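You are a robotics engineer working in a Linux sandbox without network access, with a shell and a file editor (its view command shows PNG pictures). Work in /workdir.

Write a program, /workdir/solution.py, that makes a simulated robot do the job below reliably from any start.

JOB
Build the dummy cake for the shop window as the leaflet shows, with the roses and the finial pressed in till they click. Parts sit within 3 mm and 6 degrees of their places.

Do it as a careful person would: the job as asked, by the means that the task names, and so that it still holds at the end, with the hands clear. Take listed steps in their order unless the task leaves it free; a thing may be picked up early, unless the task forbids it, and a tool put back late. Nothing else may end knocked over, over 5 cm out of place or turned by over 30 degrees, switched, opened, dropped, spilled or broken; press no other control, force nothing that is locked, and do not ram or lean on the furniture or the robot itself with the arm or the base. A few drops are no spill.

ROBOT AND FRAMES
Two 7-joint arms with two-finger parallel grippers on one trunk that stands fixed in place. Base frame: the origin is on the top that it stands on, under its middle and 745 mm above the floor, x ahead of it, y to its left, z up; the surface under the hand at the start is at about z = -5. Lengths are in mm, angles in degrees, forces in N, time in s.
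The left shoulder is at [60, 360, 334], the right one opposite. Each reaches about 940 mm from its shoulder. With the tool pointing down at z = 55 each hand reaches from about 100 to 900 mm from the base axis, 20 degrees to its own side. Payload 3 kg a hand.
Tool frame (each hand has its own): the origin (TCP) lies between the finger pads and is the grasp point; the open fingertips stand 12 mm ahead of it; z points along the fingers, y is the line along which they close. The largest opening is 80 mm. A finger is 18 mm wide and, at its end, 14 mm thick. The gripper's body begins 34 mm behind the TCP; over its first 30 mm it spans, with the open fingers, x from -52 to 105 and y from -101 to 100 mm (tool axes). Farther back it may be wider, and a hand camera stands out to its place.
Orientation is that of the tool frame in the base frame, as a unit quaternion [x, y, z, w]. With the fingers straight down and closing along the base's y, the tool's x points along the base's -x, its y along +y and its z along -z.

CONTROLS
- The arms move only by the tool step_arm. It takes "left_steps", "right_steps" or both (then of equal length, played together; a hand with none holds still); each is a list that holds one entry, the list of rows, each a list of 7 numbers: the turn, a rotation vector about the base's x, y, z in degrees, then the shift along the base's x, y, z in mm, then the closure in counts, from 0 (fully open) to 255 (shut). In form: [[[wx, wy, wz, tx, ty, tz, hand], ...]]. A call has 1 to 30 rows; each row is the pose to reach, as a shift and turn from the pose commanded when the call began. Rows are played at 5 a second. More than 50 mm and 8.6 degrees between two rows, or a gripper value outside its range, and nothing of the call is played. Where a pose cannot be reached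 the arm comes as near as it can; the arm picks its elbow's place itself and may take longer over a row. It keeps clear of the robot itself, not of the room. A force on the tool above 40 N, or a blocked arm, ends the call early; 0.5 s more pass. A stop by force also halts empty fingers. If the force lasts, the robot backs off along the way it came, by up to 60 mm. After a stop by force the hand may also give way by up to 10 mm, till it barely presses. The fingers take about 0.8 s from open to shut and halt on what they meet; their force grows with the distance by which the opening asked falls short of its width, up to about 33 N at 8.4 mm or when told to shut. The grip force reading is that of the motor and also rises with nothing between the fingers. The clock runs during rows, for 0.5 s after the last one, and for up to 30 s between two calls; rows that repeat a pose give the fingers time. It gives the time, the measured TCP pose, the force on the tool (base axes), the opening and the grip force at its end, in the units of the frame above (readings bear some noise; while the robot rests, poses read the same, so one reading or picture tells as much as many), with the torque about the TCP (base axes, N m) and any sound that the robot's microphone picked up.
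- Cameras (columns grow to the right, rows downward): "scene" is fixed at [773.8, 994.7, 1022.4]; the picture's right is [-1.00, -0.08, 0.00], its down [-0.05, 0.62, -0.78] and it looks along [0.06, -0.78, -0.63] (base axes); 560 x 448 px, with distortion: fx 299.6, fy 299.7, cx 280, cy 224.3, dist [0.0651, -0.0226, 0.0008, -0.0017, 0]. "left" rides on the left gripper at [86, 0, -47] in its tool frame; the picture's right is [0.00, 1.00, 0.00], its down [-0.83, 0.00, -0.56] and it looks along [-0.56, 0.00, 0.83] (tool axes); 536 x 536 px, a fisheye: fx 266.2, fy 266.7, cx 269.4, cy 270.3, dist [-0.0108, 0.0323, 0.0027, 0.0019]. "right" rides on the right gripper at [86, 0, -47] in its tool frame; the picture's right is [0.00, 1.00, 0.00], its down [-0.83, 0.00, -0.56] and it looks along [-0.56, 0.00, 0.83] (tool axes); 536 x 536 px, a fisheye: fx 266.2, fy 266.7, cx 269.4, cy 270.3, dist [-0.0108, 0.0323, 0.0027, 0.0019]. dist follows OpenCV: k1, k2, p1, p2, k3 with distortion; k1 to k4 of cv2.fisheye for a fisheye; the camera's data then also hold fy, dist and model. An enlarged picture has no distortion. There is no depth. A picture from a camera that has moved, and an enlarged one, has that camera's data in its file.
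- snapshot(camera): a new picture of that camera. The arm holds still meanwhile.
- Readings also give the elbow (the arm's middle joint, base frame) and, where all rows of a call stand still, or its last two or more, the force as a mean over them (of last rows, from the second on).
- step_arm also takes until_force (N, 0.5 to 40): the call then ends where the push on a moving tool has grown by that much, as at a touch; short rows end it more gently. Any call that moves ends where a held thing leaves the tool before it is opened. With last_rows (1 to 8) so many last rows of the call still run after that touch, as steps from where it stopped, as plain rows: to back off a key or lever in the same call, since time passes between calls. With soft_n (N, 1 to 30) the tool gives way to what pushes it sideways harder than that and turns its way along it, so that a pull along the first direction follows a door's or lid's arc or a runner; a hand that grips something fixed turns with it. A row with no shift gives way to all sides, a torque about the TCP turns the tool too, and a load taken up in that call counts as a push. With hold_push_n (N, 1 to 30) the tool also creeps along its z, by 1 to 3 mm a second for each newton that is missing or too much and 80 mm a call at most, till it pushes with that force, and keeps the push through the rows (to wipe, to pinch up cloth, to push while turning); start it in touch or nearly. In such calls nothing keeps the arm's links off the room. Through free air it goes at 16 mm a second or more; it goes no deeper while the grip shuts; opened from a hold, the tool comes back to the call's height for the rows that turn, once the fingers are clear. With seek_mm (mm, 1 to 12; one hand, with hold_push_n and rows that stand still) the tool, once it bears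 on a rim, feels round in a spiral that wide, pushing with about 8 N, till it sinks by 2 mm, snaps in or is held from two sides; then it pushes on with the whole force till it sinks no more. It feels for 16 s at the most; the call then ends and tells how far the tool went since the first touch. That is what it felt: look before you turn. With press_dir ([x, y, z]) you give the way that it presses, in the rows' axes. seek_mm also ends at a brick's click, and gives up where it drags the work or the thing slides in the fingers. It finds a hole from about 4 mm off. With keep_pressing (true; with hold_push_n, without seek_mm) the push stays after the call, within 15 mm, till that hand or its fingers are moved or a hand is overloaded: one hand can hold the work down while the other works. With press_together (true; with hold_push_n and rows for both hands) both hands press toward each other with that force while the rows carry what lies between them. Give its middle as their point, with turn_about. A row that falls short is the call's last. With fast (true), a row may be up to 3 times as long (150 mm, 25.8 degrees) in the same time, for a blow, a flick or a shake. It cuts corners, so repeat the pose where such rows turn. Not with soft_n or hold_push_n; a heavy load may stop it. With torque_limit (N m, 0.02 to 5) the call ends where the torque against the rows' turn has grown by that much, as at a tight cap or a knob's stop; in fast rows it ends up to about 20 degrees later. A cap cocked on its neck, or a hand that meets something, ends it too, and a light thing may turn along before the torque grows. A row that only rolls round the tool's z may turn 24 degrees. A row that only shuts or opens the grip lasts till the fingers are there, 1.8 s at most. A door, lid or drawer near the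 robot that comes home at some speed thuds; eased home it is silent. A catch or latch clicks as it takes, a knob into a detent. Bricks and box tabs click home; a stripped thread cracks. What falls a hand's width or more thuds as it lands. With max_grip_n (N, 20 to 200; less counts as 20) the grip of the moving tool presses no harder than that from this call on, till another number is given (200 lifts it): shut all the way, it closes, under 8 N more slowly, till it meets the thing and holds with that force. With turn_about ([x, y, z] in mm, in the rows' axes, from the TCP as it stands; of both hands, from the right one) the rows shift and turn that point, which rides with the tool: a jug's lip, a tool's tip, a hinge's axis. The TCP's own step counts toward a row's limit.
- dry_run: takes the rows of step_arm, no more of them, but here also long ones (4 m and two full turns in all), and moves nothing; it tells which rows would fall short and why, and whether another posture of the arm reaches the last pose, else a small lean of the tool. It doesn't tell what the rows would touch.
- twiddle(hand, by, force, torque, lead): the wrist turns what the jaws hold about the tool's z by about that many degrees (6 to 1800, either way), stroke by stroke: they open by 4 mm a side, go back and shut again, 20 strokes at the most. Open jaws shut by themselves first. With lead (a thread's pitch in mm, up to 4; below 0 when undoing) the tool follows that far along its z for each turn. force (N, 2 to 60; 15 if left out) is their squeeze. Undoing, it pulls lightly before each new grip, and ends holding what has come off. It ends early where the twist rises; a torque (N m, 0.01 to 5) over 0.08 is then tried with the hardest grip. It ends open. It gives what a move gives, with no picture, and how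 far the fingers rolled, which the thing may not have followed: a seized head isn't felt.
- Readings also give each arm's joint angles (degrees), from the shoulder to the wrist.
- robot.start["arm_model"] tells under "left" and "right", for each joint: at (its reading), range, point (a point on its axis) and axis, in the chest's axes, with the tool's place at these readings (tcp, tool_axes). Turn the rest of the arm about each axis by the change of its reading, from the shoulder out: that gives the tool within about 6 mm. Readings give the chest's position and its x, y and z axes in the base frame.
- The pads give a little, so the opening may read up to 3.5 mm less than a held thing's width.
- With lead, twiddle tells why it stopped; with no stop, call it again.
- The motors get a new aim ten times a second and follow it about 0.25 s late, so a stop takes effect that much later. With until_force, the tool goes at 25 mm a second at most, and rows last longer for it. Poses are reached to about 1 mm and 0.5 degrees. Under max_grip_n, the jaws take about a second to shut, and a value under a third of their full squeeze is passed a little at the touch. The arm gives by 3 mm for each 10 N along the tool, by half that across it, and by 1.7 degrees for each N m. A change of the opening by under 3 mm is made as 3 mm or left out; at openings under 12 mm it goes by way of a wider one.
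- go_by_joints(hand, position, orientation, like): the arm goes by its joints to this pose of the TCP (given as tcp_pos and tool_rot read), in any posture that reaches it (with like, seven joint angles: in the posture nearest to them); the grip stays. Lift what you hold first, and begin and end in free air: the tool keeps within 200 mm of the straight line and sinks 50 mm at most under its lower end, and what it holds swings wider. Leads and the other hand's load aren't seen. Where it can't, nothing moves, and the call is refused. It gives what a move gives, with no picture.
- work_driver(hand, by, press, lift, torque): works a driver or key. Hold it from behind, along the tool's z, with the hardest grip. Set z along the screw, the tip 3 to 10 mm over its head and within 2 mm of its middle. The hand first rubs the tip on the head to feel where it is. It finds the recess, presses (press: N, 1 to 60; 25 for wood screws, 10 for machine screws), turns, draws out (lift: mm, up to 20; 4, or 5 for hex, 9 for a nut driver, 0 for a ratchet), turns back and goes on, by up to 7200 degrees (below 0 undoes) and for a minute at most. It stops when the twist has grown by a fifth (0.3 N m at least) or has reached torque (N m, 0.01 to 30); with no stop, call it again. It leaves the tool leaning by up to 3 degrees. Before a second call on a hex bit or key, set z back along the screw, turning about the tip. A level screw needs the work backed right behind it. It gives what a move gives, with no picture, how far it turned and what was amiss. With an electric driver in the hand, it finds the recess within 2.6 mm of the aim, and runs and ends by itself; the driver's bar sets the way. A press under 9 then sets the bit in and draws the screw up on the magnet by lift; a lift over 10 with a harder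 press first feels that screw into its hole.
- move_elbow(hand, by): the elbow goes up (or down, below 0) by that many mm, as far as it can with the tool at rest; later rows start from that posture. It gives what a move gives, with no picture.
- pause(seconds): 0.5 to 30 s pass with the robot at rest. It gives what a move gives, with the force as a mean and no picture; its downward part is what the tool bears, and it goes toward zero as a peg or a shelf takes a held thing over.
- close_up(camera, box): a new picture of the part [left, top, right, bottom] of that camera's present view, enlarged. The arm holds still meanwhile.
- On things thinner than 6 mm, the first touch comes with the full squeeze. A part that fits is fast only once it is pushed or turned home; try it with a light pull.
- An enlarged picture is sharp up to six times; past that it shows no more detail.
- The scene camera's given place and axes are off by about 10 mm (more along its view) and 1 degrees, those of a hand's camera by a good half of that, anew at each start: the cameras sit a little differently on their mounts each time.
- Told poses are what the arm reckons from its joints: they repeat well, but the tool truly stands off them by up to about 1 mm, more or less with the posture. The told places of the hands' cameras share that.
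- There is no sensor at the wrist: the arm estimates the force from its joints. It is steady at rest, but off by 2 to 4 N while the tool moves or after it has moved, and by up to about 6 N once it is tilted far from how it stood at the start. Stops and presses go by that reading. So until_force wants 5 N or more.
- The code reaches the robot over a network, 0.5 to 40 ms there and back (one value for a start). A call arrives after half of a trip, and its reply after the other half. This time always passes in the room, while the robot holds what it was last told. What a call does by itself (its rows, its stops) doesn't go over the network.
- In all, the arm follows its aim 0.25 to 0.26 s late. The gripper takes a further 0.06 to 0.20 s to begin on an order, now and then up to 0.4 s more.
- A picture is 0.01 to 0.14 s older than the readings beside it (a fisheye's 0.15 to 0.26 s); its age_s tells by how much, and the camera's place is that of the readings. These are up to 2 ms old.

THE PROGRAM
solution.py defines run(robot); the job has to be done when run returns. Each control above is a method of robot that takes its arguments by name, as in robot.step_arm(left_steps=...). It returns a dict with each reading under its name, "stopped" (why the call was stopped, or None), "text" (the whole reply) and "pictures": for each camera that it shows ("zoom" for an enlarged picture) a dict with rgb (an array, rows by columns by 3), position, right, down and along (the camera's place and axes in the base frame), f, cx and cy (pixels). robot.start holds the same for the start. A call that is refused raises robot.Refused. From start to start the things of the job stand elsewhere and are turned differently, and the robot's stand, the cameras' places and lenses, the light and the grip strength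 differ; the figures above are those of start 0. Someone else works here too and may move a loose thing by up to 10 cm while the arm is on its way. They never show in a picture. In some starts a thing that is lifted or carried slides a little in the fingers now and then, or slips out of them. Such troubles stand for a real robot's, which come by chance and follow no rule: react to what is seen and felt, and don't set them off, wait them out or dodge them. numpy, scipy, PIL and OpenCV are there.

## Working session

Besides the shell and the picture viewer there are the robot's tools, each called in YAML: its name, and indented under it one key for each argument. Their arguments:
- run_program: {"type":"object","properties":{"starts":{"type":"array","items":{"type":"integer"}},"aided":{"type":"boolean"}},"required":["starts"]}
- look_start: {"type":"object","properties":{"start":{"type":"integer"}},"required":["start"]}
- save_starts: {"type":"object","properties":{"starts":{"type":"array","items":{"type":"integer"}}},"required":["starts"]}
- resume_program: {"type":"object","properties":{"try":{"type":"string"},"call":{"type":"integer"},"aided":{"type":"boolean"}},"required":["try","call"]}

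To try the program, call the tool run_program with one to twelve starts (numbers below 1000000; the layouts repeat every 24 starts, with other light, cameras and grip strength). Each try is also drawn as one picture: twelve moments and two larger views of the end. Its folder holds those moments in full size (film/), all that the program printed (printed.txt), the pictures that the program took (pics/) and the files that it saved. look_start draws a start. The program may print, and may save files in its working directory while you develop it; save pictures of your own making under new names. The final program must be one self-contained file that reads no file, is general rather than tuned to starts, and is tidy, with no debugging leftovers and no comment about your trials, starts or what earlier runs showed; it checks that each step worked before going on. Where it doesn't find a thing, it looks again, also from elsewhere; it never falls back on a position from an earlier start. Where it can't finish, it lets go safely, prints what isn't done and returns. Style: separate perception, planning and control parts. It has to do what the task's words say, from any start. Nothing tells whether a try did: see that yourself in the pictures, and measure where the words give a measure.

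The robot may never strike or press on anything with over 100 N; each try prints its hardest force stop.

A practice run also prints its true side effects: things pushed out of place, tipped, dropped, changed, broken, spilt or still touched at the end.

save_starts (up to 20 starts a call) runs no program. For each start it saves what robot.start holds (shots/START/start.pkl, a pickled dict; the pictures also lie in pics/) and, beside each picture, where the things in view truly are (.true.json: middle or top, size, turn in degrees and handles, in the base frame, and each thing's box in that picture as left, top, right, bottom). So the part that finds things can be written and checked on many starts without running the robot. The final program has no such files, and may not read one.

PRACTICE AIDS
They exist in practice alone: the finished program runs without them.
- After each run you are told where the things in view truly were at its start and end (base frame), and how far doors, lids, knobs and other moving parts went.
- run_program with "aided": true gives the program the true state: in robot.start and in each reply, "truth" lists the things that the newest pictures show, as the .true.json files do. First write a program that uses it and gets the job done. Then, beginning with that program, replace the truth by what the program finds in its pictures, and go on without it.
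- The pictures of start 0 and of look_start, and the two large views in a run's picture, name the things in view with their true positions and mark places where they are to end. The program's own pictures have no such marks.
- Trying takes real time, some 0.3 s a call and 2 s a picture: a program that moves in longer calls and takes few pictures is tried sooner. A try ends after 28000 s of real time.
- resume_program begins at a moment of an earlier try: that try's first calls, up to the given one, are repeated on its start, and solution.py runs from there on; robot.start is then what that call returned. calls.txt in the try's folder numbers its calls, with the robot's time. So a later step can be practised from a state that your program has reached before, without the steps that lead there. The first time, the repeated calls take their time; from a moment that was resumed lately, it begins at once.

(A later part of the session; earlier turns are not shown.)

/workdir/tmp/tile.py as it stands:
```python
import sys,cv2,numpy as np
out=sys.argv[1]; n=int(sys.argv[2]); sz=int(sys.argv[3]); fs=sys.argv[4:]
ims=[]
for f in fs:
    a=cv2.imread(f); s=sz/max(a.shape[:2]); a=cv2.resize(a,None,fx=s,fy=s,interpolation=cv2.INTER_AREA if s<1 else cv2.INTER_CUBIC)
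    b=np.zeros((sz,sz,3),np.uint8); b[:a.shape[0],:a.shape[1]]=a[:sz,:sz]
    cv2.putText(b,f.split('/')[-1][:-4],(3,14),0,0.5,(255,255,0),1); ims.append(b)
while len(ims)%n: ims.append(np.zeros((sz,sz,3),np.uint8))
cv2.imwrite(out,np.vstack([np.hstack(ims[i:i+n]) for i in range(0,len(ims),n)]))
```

View /workdir/tmp/a.png

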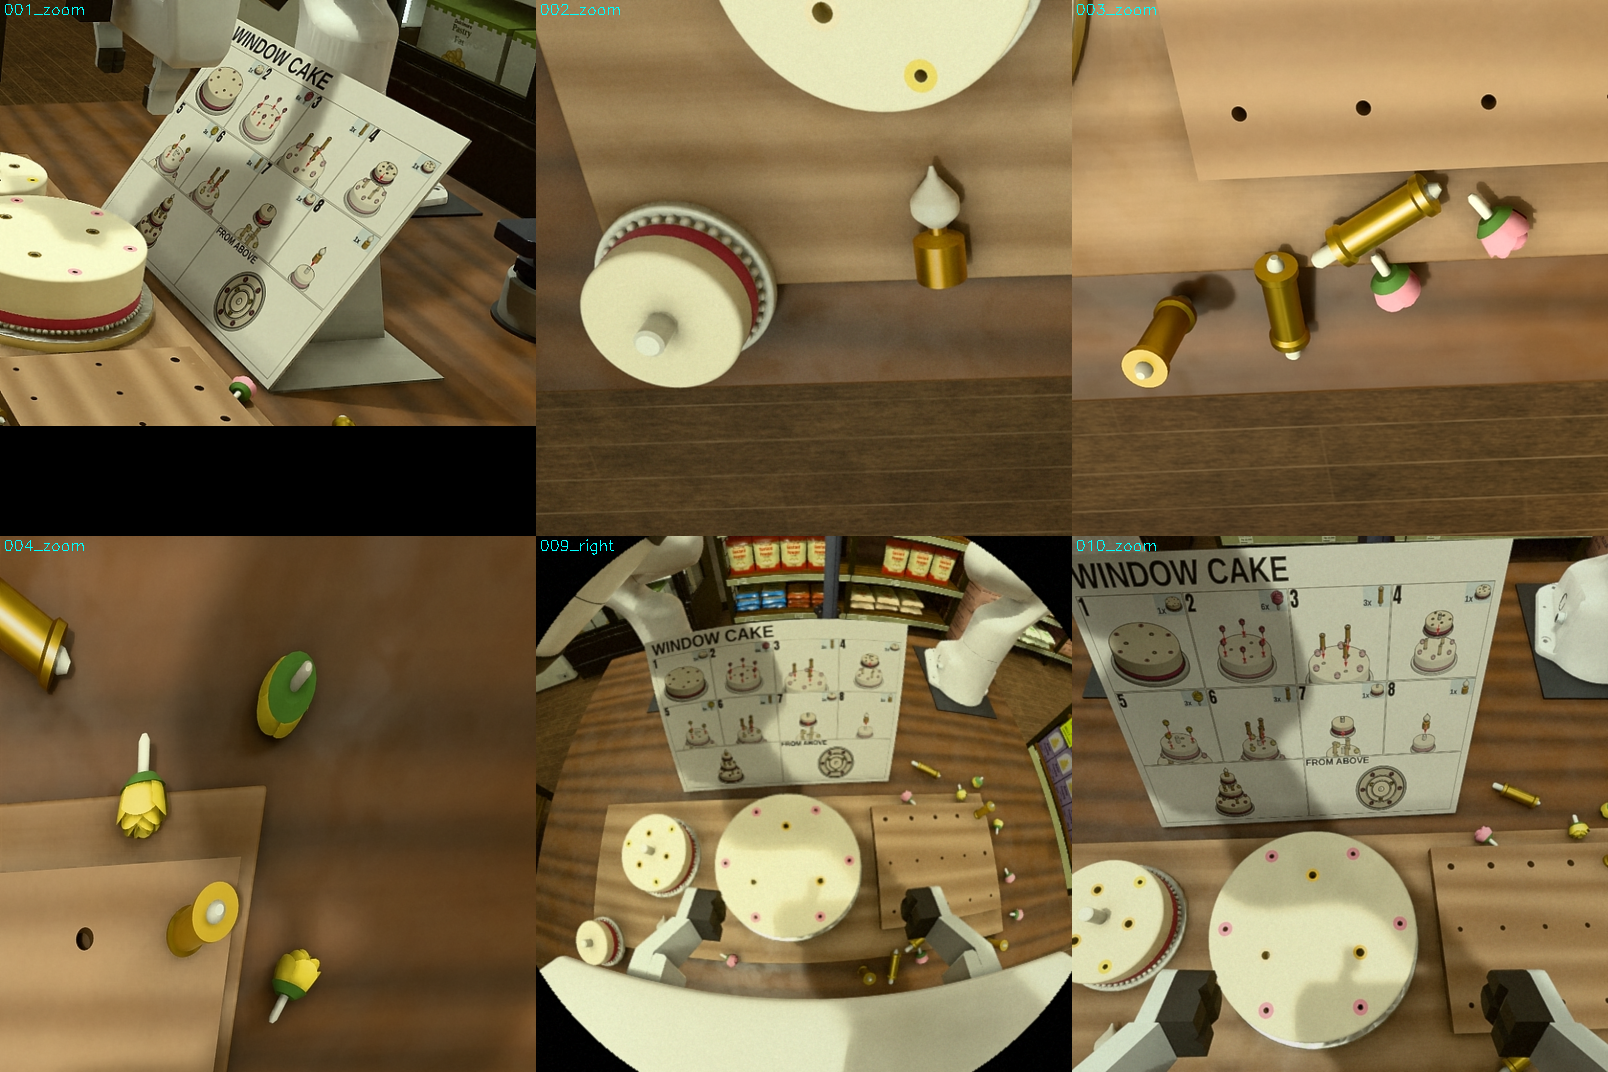

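```bash
cd /workdir; cat > solution.py <<'E'
import numpy as np, cv2, time, pickle
from scipy.spatial.transform import Rotation as R
def run(robot):
    s=robot.start
    rows=[[0,0,0,0,25*(i+1),0,0] for i in range(10)]
    r=robot.step_arm(left_steps=[rows])
    rows=[[0,6*(i+1),0,5*(i+1),20*(i+1),-6*(i+1),0] for i in range(9)]
    r=robot.step_arm(right_steps=[rows])
    r=robot.snapshot(camera='right')
    for b in ([110,105,180,175],[170,100,240,170],[235,95,305,165],[300,95,370,165],[125,160,190,225],[180,155,245,220],[238,150,303,215],[295,150,360,215],[160,195,230,265],[270,195,330,255]):
        r=robot.close_up(camera='right',box=b)
    r=robot.close_up(camera='right',box=[30,270,200,440])
    print(r['truth'])
    r=robot.close_up(camera='right',box=[170,250,330,410])
    print(r['truth'])
E
```

```text
(no output)
```

run_program:
  starts: [1]
  aided: true

```text
start 1: the program ran to its end; ended at 6 s after 15 calls; force stops 0; side effects: none; picture: runs/004_start1/film.png
truly, at the start (base frame, mm): middle cake tier middle [506.0, -303.0, 46.0], turned 109.0 degrees; top cake tier middle [679.0, -424.0, 41.0], turned -104.0 degrees; cake pillar middle [684.0, 89.0, 11.0], turned -88.0 degrees; cake pillar middle [671.0, 276.0, 29.0], turned 77.0 degrees; cake pillar middle [687.0, 39.0, 29.0], turned -87.0 degrees; cake pillar middle [640.0, 134.0, 19.0], turned -148.0 degrees; cake pillar middle [431.0, 274.0, 44.0], turned 92.0 degrees; cake pillar middle [329.0, 186.0, 6.0], turned 153.0 degrees; pink sugar rose middle [399.0, 132.0, 20.0], turned -44.0 degrees; pink sugar rose middle [630.0, 354.0, 7.0], turned -102.0 degrees; pink sugar rose middle [669.0, 137.0, 10.0], turned -19.0 degrees; pink sugar rose middle [551.0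, 344.0, 7.0], turned -153.0 degrees; pink sugar rose middle [667.0, -172.0, 20.0], turned 157.0 degrees; pink sugar rose middle [638.0, 184.0, 20.0], turned -51.0 degrees; yellow sugar rose middle [352.0, 309.0, 12.0], turned 176.0 degrees; yellow sugar rose middle [382.0, 248.0, 20.0], turned -86.0 degrees
truly, at the end (base frame, mm): middle cake tier middle [506.0, -303.0, 46.0], turned 109.0 degrees; top cake tier middle [679.0, -424.0, 41.0], turned -104.0 degrees; cake pillar middle [684.0, 89.0, 11.0], turned -88.0 degrees; cake pillar middle [671.0, 276.0, 29.0], turned 77.0 degrees; cake pillar middle [687.0, 39.0, 29.0], turned -87.0 degrees; cake pillar middle [640.0, 134.0, 19.0], turned -148.0 degrees; cake pillar middle [431.0, 274.0, 44.0], turned 92.0 degrees; cake pillar middle [329.0, 186.0, 6.0], turned 153.0 degrees; pink sugar rose middle [399.0, 132.0, 20.0], turned -44.0 degrees; pink sugar rose middle [630.0, 354.0, 7.0], turned -102.0 degrees; pink sugar rose middle [669.0, 137.0, 10.0], turned -19.0 degrees; pink sugar rose middle [551.0, 344.0, 7.0], turned -153.0 degrees; pink sugar rose middle [667.0, -172.0, 20.0], turned 157.0 degrees; pink sugar rose middle [638.0, 184.0, 20.0], turned -51.0 degrees; yellow sugar rose middle [352.0, 309.0, 12.0], turned 176.0 degrees; yellow sugar rose middle [382.0, 248.0, 20.0], turned -86.0 degrees
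 12.0], 'size': [21.0, 21.0, 31.0], 'yaw': 176.0, 'tilt': 180, 'foot_top_z': [-3.0, 27.0]}, {'name': 'yellow sugar rose', 'centre': [382.0, 248.0, 20.0], 'size': [21.0, 21.0, 31.0], 'yaw': -86.0, 'tilt': 90, 'foot_top_z': [7.0, 33.0]}]
[{'name': 'middle cake tier', 'centre': [506.0, -303.0, 46.0], 'size': [145.0, 145.0, 73.0], 'yaw': 109.0, 'tilt': 0, 'foot_top_z': [10.0, 83.0]}, {'name': 'top cake tier', 'centre': [679.0, -424.0, 41.0], 'size': [93.0, 93.0, 63.0], 'yaw': -104.0, 'tilt': 0, 'foot_top_z': [10.0, 73.0]}, {'name': 'cake pillar', 'centre': [684.0, 89.0, 11.0], 'size': [19.0, 19.0, 65.0], 'yaw': -88.0, 'tilt': 72, 'foot_top_z': [-10.0, 32.0]}, {'name': 'cake pillar', 'centre': [671.0, 276.0, 29.0], 'size': [19.0, 19.0, 65.0], 'yaw': 77.0, 'tilt': 0, 'foot_top_z': [-3.0, 62.0]}, {'name': 'cake pillar', 'centre': [687.0, 39.0, 29.0], 'size': [19.0, 19.0, 65.0], 'yaw': -87.0, 'tilt': 0, 'foot_top_z': [-3.0, 62.0]}, {'name': 'cake pillar', 'centre': [640.0, 134.0, 19.0], 'size': [19.0, 19.0, 65.0], 'yaw': -148.0, 'tilt': 90, 'foot_top_z': [7.0, 30.0]}, {'name': 'cake pillar', 'centre': [431.0, 274.0, 44.0], 'size': [19.0, 19.0, 65.0], 'yaw': 92.0, 'tilt': 0, 'foot_top_z': [12.0, 76.0]}, {'name': 'cake pillar', 'centre': [329.0, 186.0, 6.0], 'size': [19.0, 19.0, 65.0], 'yaw': 153.0, 'tilt': 90, 'foot_top_z': [-6.0, 17.0]}, {'name': 'pink sugar rose', 'centre': [399.0, 132.0, 20.0], 'size': [21.0, 21.0, 31.0], 'yaw': -44.0, 'tilt': 90, 'foot_top_z': [10.0, 31.0]}, {'name': 'pink sugar rose', 'centre': [630.0, 354.0, 7.0], 'size': [21.0, 21.0, 31.0], 'yaw': -102.0, 'tilt': 90, 'foot_top_z': [-3.0, 18.0]}, {'name': 'pink sugar rose', 'centre': [669.0, 137.0, 10.0], 'size': [21.0, 21.0, 31.0], 'yaw': -19.0, 'tilt': 108, 'foot_top_z': [-7.0, 27.0]}, {'name': 'pink sugar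 rose', 'centre': [551.0, 344.0, 7.0], 'size': [21.0, 21.0, 31.0], 'yaw': -153.0, 'tilt': 90, 'foot_top_z': [-3.0, 18.0]}, {'name': 'pink sugar rose', 'centre': [667.0, -172.0, 20.0], 'size': [21.0, 21.0, 31.0], 'yaw': 157.0, 'tilt': 90, 'foot_top_z': [7.0, 33.0]}, {'name': 'pink sugar rose', 'centre': [638.0, 184.0, 20.0], 'size': [21.0, 21.0, 31.0], 'yaw': -51.0, 'tilt': 90, 'foot_top_z': [9.0, 32.0]}, {'name': 'yellow sugar rose', 'centre': [352.0, 309.0, 12.0], 'size': [21.0, 21.0, 31.0], 'yaw': 176.0, 'tilt': 180, 'foot_top_z': [-3.0, 27.0]}, {'name': 'yellow sugar rose', 'centre': [382.0, 248.0, 20.0], 'size': [21.0, 21.0, 31.0], 'yaw': -86.0, 'tilt': 90, 'foot_top_z': [7.0, 33.0]}]
```

```bash
cd /workdir; python3 tmp/tile.py tmp/a.png 4 450 runs/004_start1/pics/*zoom.png; head -1 runs/004_start1/printed.txt
```

```text
[{'name': 'middle cake tier', 'centre': [506.0, -303.0, 46.0], 'size': [145.0, 145.0, 73.0], 'yaw': 109.0, 'tilt': 0, 'foot_top_z': [10.0, 83.0]}, {'name': 'top cake tier', 'centre': [679.0, -424.0, 41.0], 'size': [93.0, 93.0, 63.0], 'yaw': -104.0, 'tilt': 0, 'foot_top_z': [10.0, 73.0]}, {'name': 'cake pillar', 'centre': [684.0, 89.0, 11.0], 'size': [19.0, 19.0, 65.0], 'yaw': -88.0, 'tilt': 72, 'foot_top_z': [-10.0, 32.0]}, {'name': 'cake pillar', 'centre': [671.0, 276.0, 29.0], 'size': [19.0, 19.0, 65.0], 'yaw': 77.0, 'tilt': 0, 'foot_top_z': [-3.0, 62.0]}, {'name': 'cake pillar', 'centre': [687.0, 39.0, 29.0], 'size': [19.0, 19.0, 65.0], 'yaw': -87.0, 'tilt': 0, 'foot_top_z': [-3.0, 62.0]}, {'name': 'cake pillar', 'centre': [640.0, 134.0, 19.0], 'size': [19.0, 19.0, 65.0], 'yaw': -148.0, 'tilt': 90, 'foot_top_z': [7.0, 30.0]}, {'name': 'cake pillar', 'centre': [431.0, 274.0, 44.0], 'size': [19.0, 19.0, 65.0], 'yaw': 92.0, 'tilt': 0, 'foot_top_z':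 [12.0, 76.0]}, {'name': 'cake pillar', 'centre': [329.0, 186.0, 6.0], 'size': [19.0, 19.0, 65.0], 'yaw': 153.0, 'tilt': 90, 'foot_top_z': [-6.0, 17.0]}, {'name': 'pink sugar rose', 'centre': [399.0, 132.0, 20.0], 'size': [21.0, 21.0, 31.0], 'yaw': -44.0, 'tilt': 90, 'foot_top_z': [10.0, 31.0]}, {'name': 'pink sugar rose', 'centre': [630.0, 354.0, 7.0], 'size': [21.0, 21.0, 31.0], 'yaw': -102.0, 'tilt': 90, 'foot_top_z': [-3.0, 18.0]}, {'name': 'pink sugar rose', 'centre': [669.0, 137.0, 10.0], 'size': [21.0, 21.0, 31.0], 'yaw': -19.0, 'tilt': 108, 'foot_top_z': [-7.0, 27.0]}, {'name': 'pink sugar rose', 'centre': [551.0, 344.0, 7.0], 'size': [21.0, 21.0, 31.0], 'yaw': -153.0, 'tilt': 90, 'foot_top_z': [-3.0, 18.0]}, {'name': 'pink sugar rose', 'centre': [667.0, -172.0, 20.0], 'size': [21.0, 21.0, 31.0], 'yaw': 157.0, 'tilt': 90, 'foot_top_z': [7.0, 33.0]}, {'name': 'pink sugar rose', 'centre': [638.0, 184.0, 20.0], 'size': [21.0, 21.0, 31.0], 'yaw': -51.0, 'tilt': 90, 'foot_top_z': [9.0, 32.0]}, {'name': 'yellow sugar rose', 'centre': [352.0, 309.0, 12.0], 'size': [21.0, 21.0, 31.0], 'yaw': 176.0, 'tilt': 180, 'foot_top_z': [-3.0, 27.0]}, {'name': 'yellow sugar rose', 'centre': [382.0, 248.0, 20.0], 'size': [21.0, 21.0, 31.0], 'yaw': -86.0, 'tilt': 90, 'foot_top_z': [7.0, 33.0]}]
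```

View /workdir/tmp/a.png

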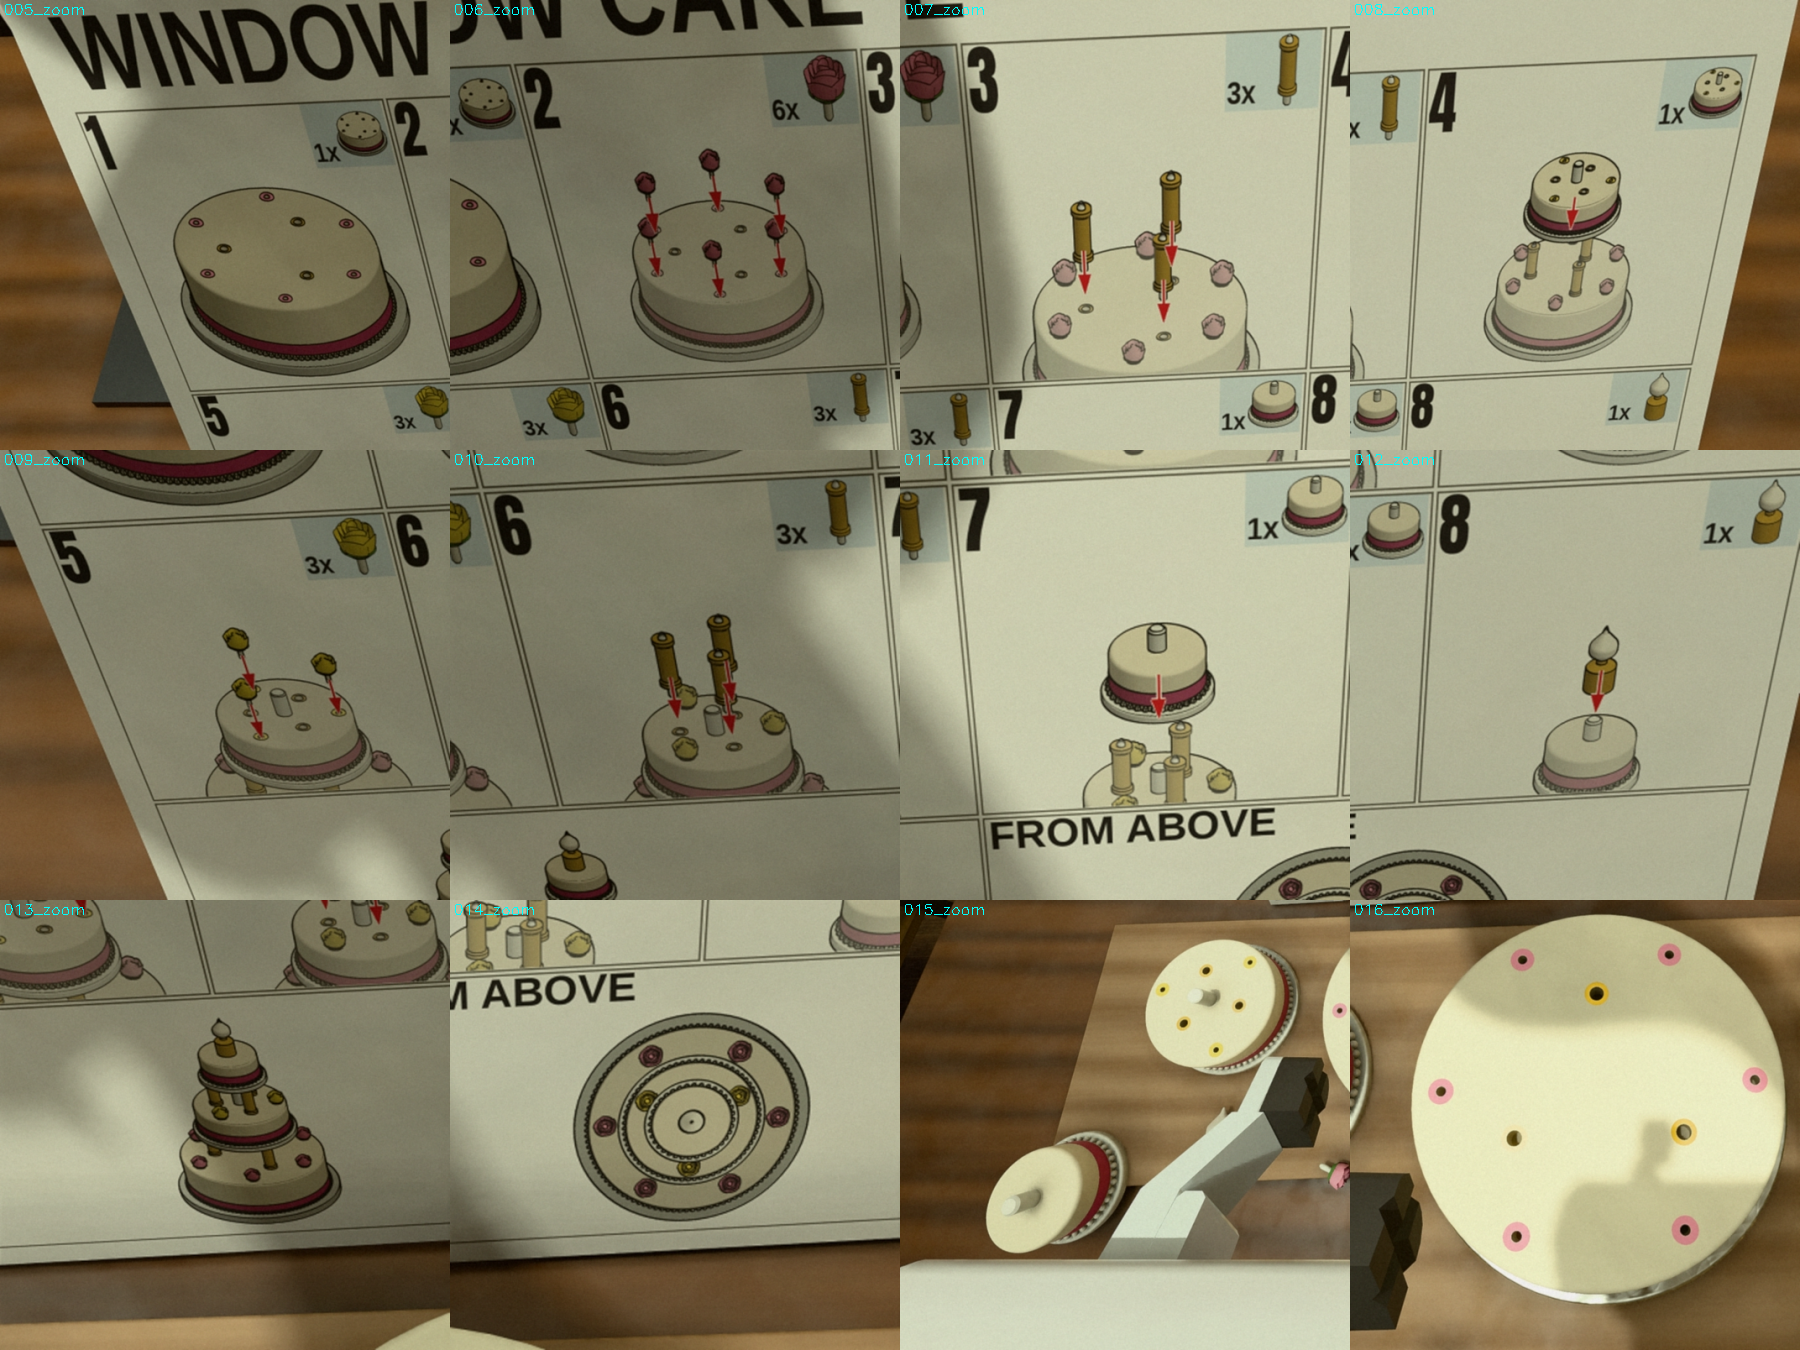

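```bash
cd /workdir; pip list 2>/dev/null | head -40; which gcc g++; mkdir -p dev; cat > dev/base.py <<'E'
import numpy as np, cv2, time, pickle, os, sys
from scipy.spatial.transform import Rotation as Rot
def unit(v): v=np.asarray(v,float); return v/np.linalg.norm(v)
def frame(z,x):
    z=unit(z); x=np.asarray(x,float); x=unit(x-z*(x@z)); return np.column_stack([x,np.cross(z,x),z])
def rot(ax,deg): return Rot.from_rotvec(unit(ax)*np.radians(deg)).as_matrix()
def down(yaw=0,pitch=0): return rot([0,0,1],yaw)@rot([0,1,0],pitch)@np.diag([-1.,1,-1])
def project(pic,P):
    Q=(np.atleast_2d(P)-pic['position'])@np.column_stack([pic['right'],pic['down'],pic['along']])
    if pic.get('model')=='fisheye':
        r=np.hypot(Q[:,0],Q[:,1]); t=np.arctan2(r,Q[:,2]); k=pic['dist']; td=t*(1+k[0]*t**2+k[1]*t**4+k[2]*t**6+k[3]*t**8)
        return np.column_stack([pic['f']*td*Q[:,0]/r+pic['cx'],pic['fy']*td*Q[:,1]/r+pic['cy']])
    return Q[:,:2]/Q[:,2:]*pic['f']+[pic['cx'],pic['cy']]
class Bot:
    def __init__(s,robot):
        s.r=robot; s.last=robot.start; s.log=[]
        s.cmd={h:s.pose(h) for h in('left','right')}
        s.grip={h:(0 if s.last[h+'_gripper_width']>78 else 255) for h in('left','right')}
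        s.lens={}
    def pose(s,h): return np.array(s.last[h+'_tcp_pos'],float),Rot.from_quat(s.last[h+'_tool_rot']).as_matrix()
    def move(s,h,p=None,R=None,w=None,v=40,hold=1,**kw):
        p0,R0=s.cmd[h]; p=p0 if p is None else np.array(p,float); R=R0 if R is None else R
        if w is not None: s.grip[h]=int(round(255*(1-w/80)))
        rv=np.degrees(Rot.from_matrix(R@R0.T).as_rotvec())
        n=int(max(1,np.ceil(np.linalg.norm(p-p0)/v),np.ceil(np.linalg.norm(rv)/8)))
        rows=[[*map(float,rv*min(i+1,n)/n),*map(float,(p-p0)*min(i+1,n)/n),s.grip[h]] for i in range(min(30,n+hold))]
        assert n<=30
        t=time.time()
        r=s.r.step_arm(**{h+'_steps':[rows]},**kw); s.last=r
        s.cmd[h]=(p,R)
        extra=[l for l in r['text'].split('\n') if not l.startswith(('left_','right_','time_s','chest')) and 'joints allow' not in l]
        if r['stopped'] or kw.get('hold_push_n') or any('reach' in e for e in extra): s.cmd[h]=s.pose(h)
        print(f"{r['time_s']} {h} ->",np.round(p,1),r[h+'_tcp_pos'],'F',r[h+'_ft_force'],'w',r[h+'_gripper_width'],r[h+'_finger_force'],r['stopped'],extra,f'{time.time()-t:.1f}s')
        return r
    def joints(s,h,p,R,like=None):
        kw={} if like is None else {'like':list(map(float,like))}
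        r=s.r.go_by_joints(hand=h,position=list(map(float,p)),orientation=list(map(float,Rot.from_matrix(R).as_quat())),**kw); s.last=r
        s.cmd[h]=(np.array(p,float),R); print(r['time_s'],'joints',h,p,r[h+'_tcp_pos'],r[h+'_joint angles'],r['stopped']); return r
    def keep(s,cam,pic,tag,r):
        s.log.append(dict(cam=cam,pic=pic,tag=tag,state={k:v for k,v in s.last.items() if k not in('pictures','text','truth','arm_model')},cmd=dict(s.cmd),truth=r.get('truth')))
    def snap(s,cam,tag=''):
        r=s.r.snapshot(camera=cam); pic=r['pictures'][cam]; s.keep(cam,pic,tag,r); s.lens[cam]=pic; return pic
    def box(s,cam,b,tag=''):
        r=s.r.close_up(camera=cam,box=[int(x) for x in b]); pic=r['pictures']['zoom']; s.keep(cam,pic,tag,r); return pic
    def zoom(s,cam,P,rad,tag=''):
        if cam not in s.lens:
            if cam in s.r.start['pictures']: s.lens[cam]=s.r.start['pictures'][cam]
            else: s.snap(cam)
        pic=dict(s.lens[cam])
        if cam!='scene':
            p,R=s.pose(cam); pic.update(position=p+R@[86,0,-47],right=R@[0,1,0],down=R@unit([-.827,0,-.562]),along=R@unit([-.562,0,.827]))
        c=project(pic,P)[0]; h=max(20,pic['f']*np.arctan(rad/np.linalg.norm(np.array(P)-pic['position'])))
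        return s.box(cam,np.clip([c[0]-h,c[1]-h,c[0]+h,c[1]+h],0,535),tag)
    def save(s,name='log.pkl'): pickle.dump(dict(log=s.log,start=s.r.start),open(name,'wb'))
E
cat > dev/e1.py <<'E'
def run(robot):
    print(os.getcwd(),os.path.exists('/workdir/dev/base.py'),os.cpu_count())
    b=Bot(robot)
    b.move('right',[550,-100,250],down(0))
    # left camera looks along -y at the right hand
    b.move('left',[520,330,330],down(-90,-50))
    t=time.time(); r=robot.snapshot(camera='left'); print(time.time()-t, r.keys(), r['text'])
    b.zoom('left',[530,-100,330],130,'side')
    b.move('right',R=down(90))
    b.zoom('left',[550,-100,330],130,'back')
    b.move('right',w=20,hold=4)
    b.zoom('left',[550,-100,265],45,'back')
    b.move('right',[506,-303,200],down(0),w=50)
    b.zoom('right',[506,-303,50],90,'mid')
    b.move('right',[506,-303,75])
    b.snap('right')
    b.move('right',w=0,hold=4)
    b.zoom('right',[506,-303,70],30,'mid')
    b.move('right',[506,-303,250],v=20)
    b.move('right',[550,-100,330],rot([1,0,0],60)@down(0))
    b.zoom('left',b.cmd['right'][0]+b.cmd['right'][1][:,2]*60,90,'under')
    b.move('right',[506,-303,250],down(0))
    b.move('right',[506,-303,85])
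    b.move('right',[506,-303,70],until_force=6,v=3)
    b.move('right',w=50,hold=4)
    b.move('right',[506,-303,200])
    b.move('right',[679,-424,200])
    b.move('right',[679,-424,68])
    b.move('right',w=0,hold=4)
    b.zoom('right',[679,-424,60],50,'mid')
    b.move('right',[679,-424,250],v=20)
    b.move('right',[550,-100,330],rot([1,0,0],60)@down(0))
    b.zoom('left',b.cmd['right'][0]+b.cmd['right'][1][:,2]*60,70,'under')
    b.move('right',[550,-100,380],down(0))
    b.zoom('left',b.cmd['right'][0]+b.cmd['right'][1][:,2]*30,70,'under')
    b.save()
E
cat dev/base.py dev/e1.py > solution.py
```

```text
which: no gcc in (/usr/local/sbin:/usr/local/bin:/usr/sbin:/usr/bin:/sbin:/bin)
which: no g++ in (/usr/local/sbin:/usr/local/bin:/usr/sbin:/usr/bin:/sbin:/bin)
```

run_program:
  starts: [1]
  aided: true

```text
start 1: the program ran to its end; ended at 44 s after 31 calls; force stops 0; side effects: dummy top is still touched; picture: runs/005_start1/film.png
truly, at the start (base frame, mm): middle cake tier middle [506.0, -303.0, 46.0], turned 109.0 degrees; top cake tier middle [679.0, -424.0, 41.0], turned -104.0 degrees; cake pillar middle [684.0, 89.0, 11.0], turned -88.0 degrees; cake pillar middle [671.0, 276.0, 29.0], turned 77.0 degrees; cake pillar middle [687.0, 39.0, 29.0], turned -87.0 degrees; cake pillar middle [640.0, 134.0, 19.0], turned -148.0 degrees; cake pillar middle [431.0, 274.0, 44.0], turned 92.0 degrees; cake pillar middle [329.0, 186.0, 6.0], turned 153.0 degrees; pink sugar rose middle [399.0, 132.0, 20.0], turned -44.0 degrees; pink sugar rose middle [630.0, 354.0, 7.0], turned -102.0 degrees; pink sugar rose middle [669.0, 137.0, 10.0], turned -19.0 degrees; pink sugar rose middle [551.0, 344.0, 7.0], turned -153.0 degrees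; pink sugar rose middle [667.0, -172.0, 20.0], turned 157.0 degrees; pink sugar rose middle [638.0, 184.0, 20.0], turned -51.0 degrees; yellow sugar rose middle [352.0, 309.0, 12.0], turned 176.0 degrees; yellow sugar rose middle [382.0, 248.0, 20.0], turned -86.0 degrees
truly, at the end (base frame, mm): middle cake tier middle [507.0, -304.0, 46.0], turned 108.0 degrees; top cake tier middle [550.0, -101.0, 353.0], turned -104.0 degrees; cake pillar middle [684.0, 89.0, 11.0], turned -88.0 degrees; cake pillar middle [671.0, 276.0, 29.0], turned 77.0 degrees; cake pillar middle [687.0, 39.0, 29.0], turned -87.0 degrees; cake pillar middle [640.0, 134.0, 19.0], turned -148.0 degrees; cake pillar middle [431.0, 274.0, 44.0], turned 92.0 degrees; cake pillar middle [329.0, 186.0, 6.0], turned 153.0 degrees; pink sugar rose middle [399.0, 132.0, 20.0], turned -44.0 degrees; pink sugar rose middle [630.0, 354.0, 7.0], turned -102.0 degrees; pink sugar rose middle [669.0, 137.0, 10.0], turned -19.0 degrees; pink sugar rose middle [551.0, 344.0, 7.0], turned -153.0 degrees; pink sugar rose middle [667.0, -172.0, 20.0], turned 157.0 degrees; pink sugar rose middle [638.0, 184.0, 20.0], turned -51.0 degrees; yellow sugar rose middle [352.0, 309.0, 12.0], turned 176.0 degrees; yellow sugar rose middle [382.0, 248.0, 20.0], turned -86.0 degrees
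/workdir/runs/005_start1 True 2
1.8 right -> [ 550. -100.  250.] [549.9, -99.2, 249.5] F [1.0, -1.1, 0.8] w 80.0 0.1 None [] 1.4s
5.1 left -> [520. 330. 330.] [519.8, 330.6, 330.2] F [-0.1, 0.1, 2.2] w 80.0 0.1 None [] 2.6s
1.6661958694458008 dict_keys(['stopped', 'text', 'taken', 'truth', 'pictures']) taken
8.3 right -> [ 550. -100.  250.] [550.0, -99.6, 249.3] F [0.6, -0.6, -0.4] w 80.0 0.0 None [] 2.5s
10.4 right -> [ 550. -100.  250.] [549.9, -99.7, 249.5] F [0.7, -0.9, -0.7] w 19.7 0.0 None [] 1.5s
13.6 right -> [ 506. -303.  200.] [505.6, -302.8, 200.3] F [0.9, 0.4, 1.2] w 49.6 0.0 None [] 2.5s
15.1 right -> [ 506. -303.   75.] [505.4, -302.8, 74.8] F [-0.1, -0.9, 1.3] w 49.6 0.0 None [] 1.1s
17.1 right -> [ 506. -303.   75.] [505.3, -302.9, 74.7] F [-0.3, -0.8, 1.3] w 14.5 40.1 None [] 3.2s
19.6 right -> [ 506. -303.  250.] [505.8, -303.4, 250.0] F [1.2, -0.1, 0.5] w 14.5 40.3 None [] 3.1s
22.0 right -> [ 550. -100.  330.] [549.9, -99.9, 330.0] F [3.8, 0.4, -0.2] w 14.5 39.9 None [] 2.6s
24.3 right -> [ 506. -303.  250.] [505.9, -303.2, 250.3] F [0.2, -0.6, -0.5] w 14.5 40.1 None [] 2.9s
26.1 right -> [ 506. -303.   85.] [505.7, -303.0, 85.1] F [1.0, -1.2, 0.4] w 14.5 40.0 None [] 2.3s
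27.8 right -> [ 506. -303.   70.] [506.2, -302.8, 74.6] F [0.2, -1.2, 1.3] w 14.5 39.6 stopped in row 6 (right hand): the force on the tool changed by as much as was asked; the commanded pose now lies on the row's line, as far along as the tool got ["stopped in row 6 (right hand): the force on the tool changed by as much as was asked; the commanded pose now lies on the row's line, as far along as the tool got"] 2.5s
29.7 right -> [ 506.2 -302.8   74.6] [506.2, -302.8, 74.5] F [0.5, -1.2, 1.1] w 49.6 0.1 None [] 1.9s
31.2 right -> [ 506. -303.  200.] [505.6, -302.8, 200.1] F [1.2, -1.5, -0.5] w 49.6 0.0 None [] 1.4s
33.1 right -> [ 679. -424.  200.] [678.8, -424.5, 200.1] F [0.3, 0.1, 1.7] w 49.6 0.1 None [] 1.5s
34.7 right -> [ 679. -424.   68.] [679.0, -424.5, 68.3] F [0.4, 1.0, 0.4] w 49.6 0.1 None [] 1.2s
36.6 right -> [ 679. -424.   68.] [679.0, -424.5, 68.2] F [0.5, 0.9, 0.5] w 13.6 40.2 None [] 3.1s
39.3 right -> [ 679. -424.  250.] [678.7, -424.1, 249.6] F [0.6, 0.4, 0.8] w 13.6 40.1 None [] 3.4s
41.9 right -> [ 550. -100.  330.] [550.0, -99.8, 330.1] F [3.5, -0.5, 1.6] w 13.6 39.4 None [] 3.1s
44.2 right -> [ 550. -100.  380.] [549.6, -100.2, 379.8] F [2.0, -1.1, 0.4] w 13.6 40.3 None [] 3.1s
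```

```bash
cd /workdir; python3 tmp/tile.py tmp/a.png 3 536 runs/005_start1/pics/*zoom.png
```

```text
(no output)
```

View /workdir/tmp/a.png

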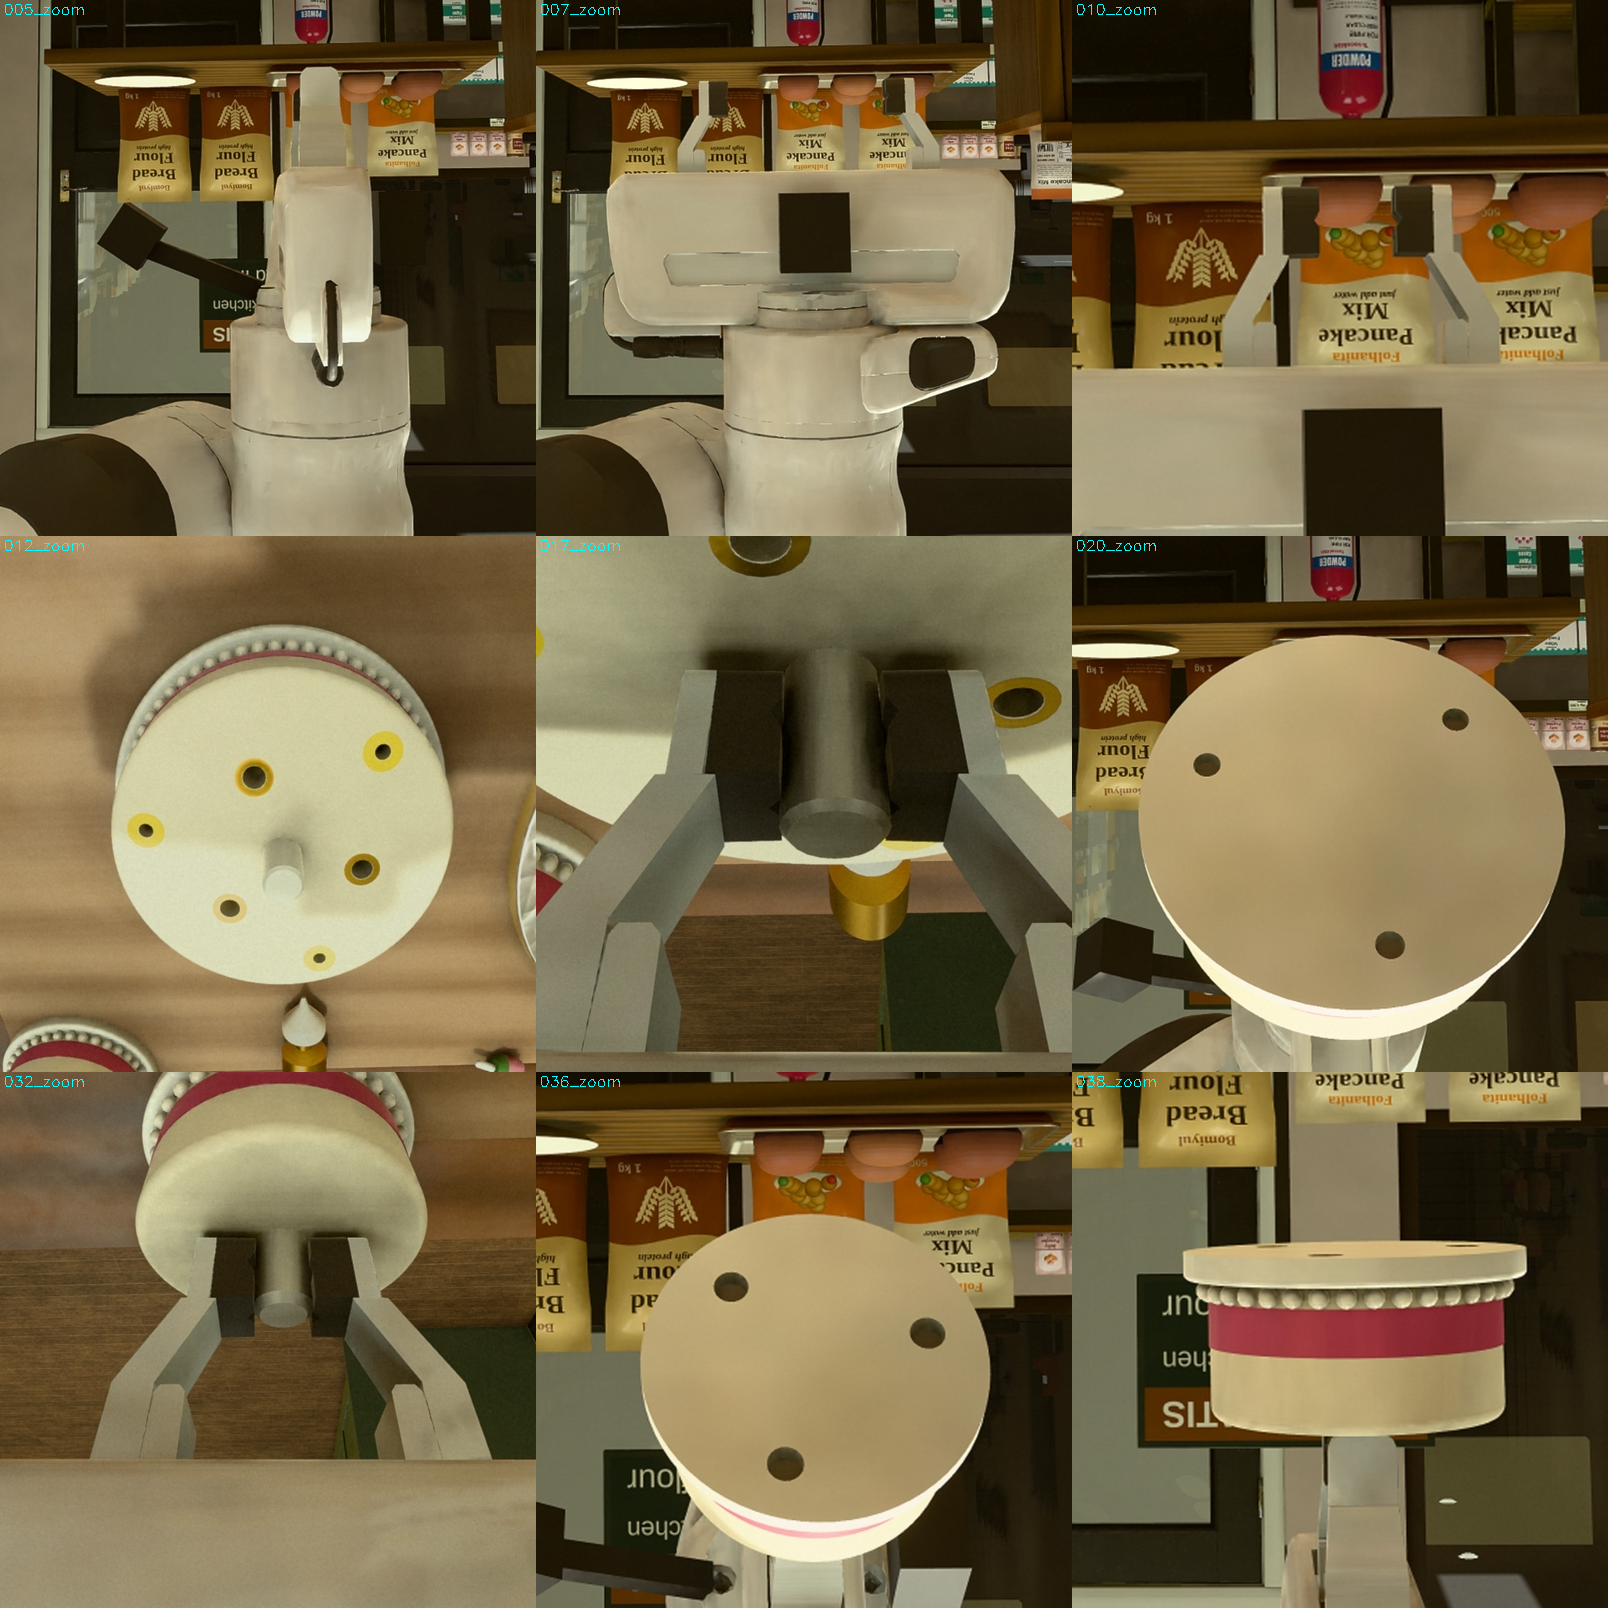

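```bash
cd /workdir; cat > dev/e2.py <<'E'
def run(robot):
    b=Bot(robot)
    so=sys.stdout; sys.stdout=open('out.txt','w')
    b.move('left',[600,430,380],down(0,20))
    b.move('right',[600,-430,380],down(0,20))
    for h,s in(('left',1),('right',-1)):
        for y in (430,140):
            b.move(h,[600,s*y,380])
            b.snap(h,'wide')
            for x in (390,680):
                b.zoom(h,[x,s*y,0],165,'survey')
        b.move(h,[600,s*430,380])
    b.save(); sys.stdout.close(); sys.stdout=so
E
cat dev/base.py dev/e2.py > solution.py
```

```text
(no output)
```

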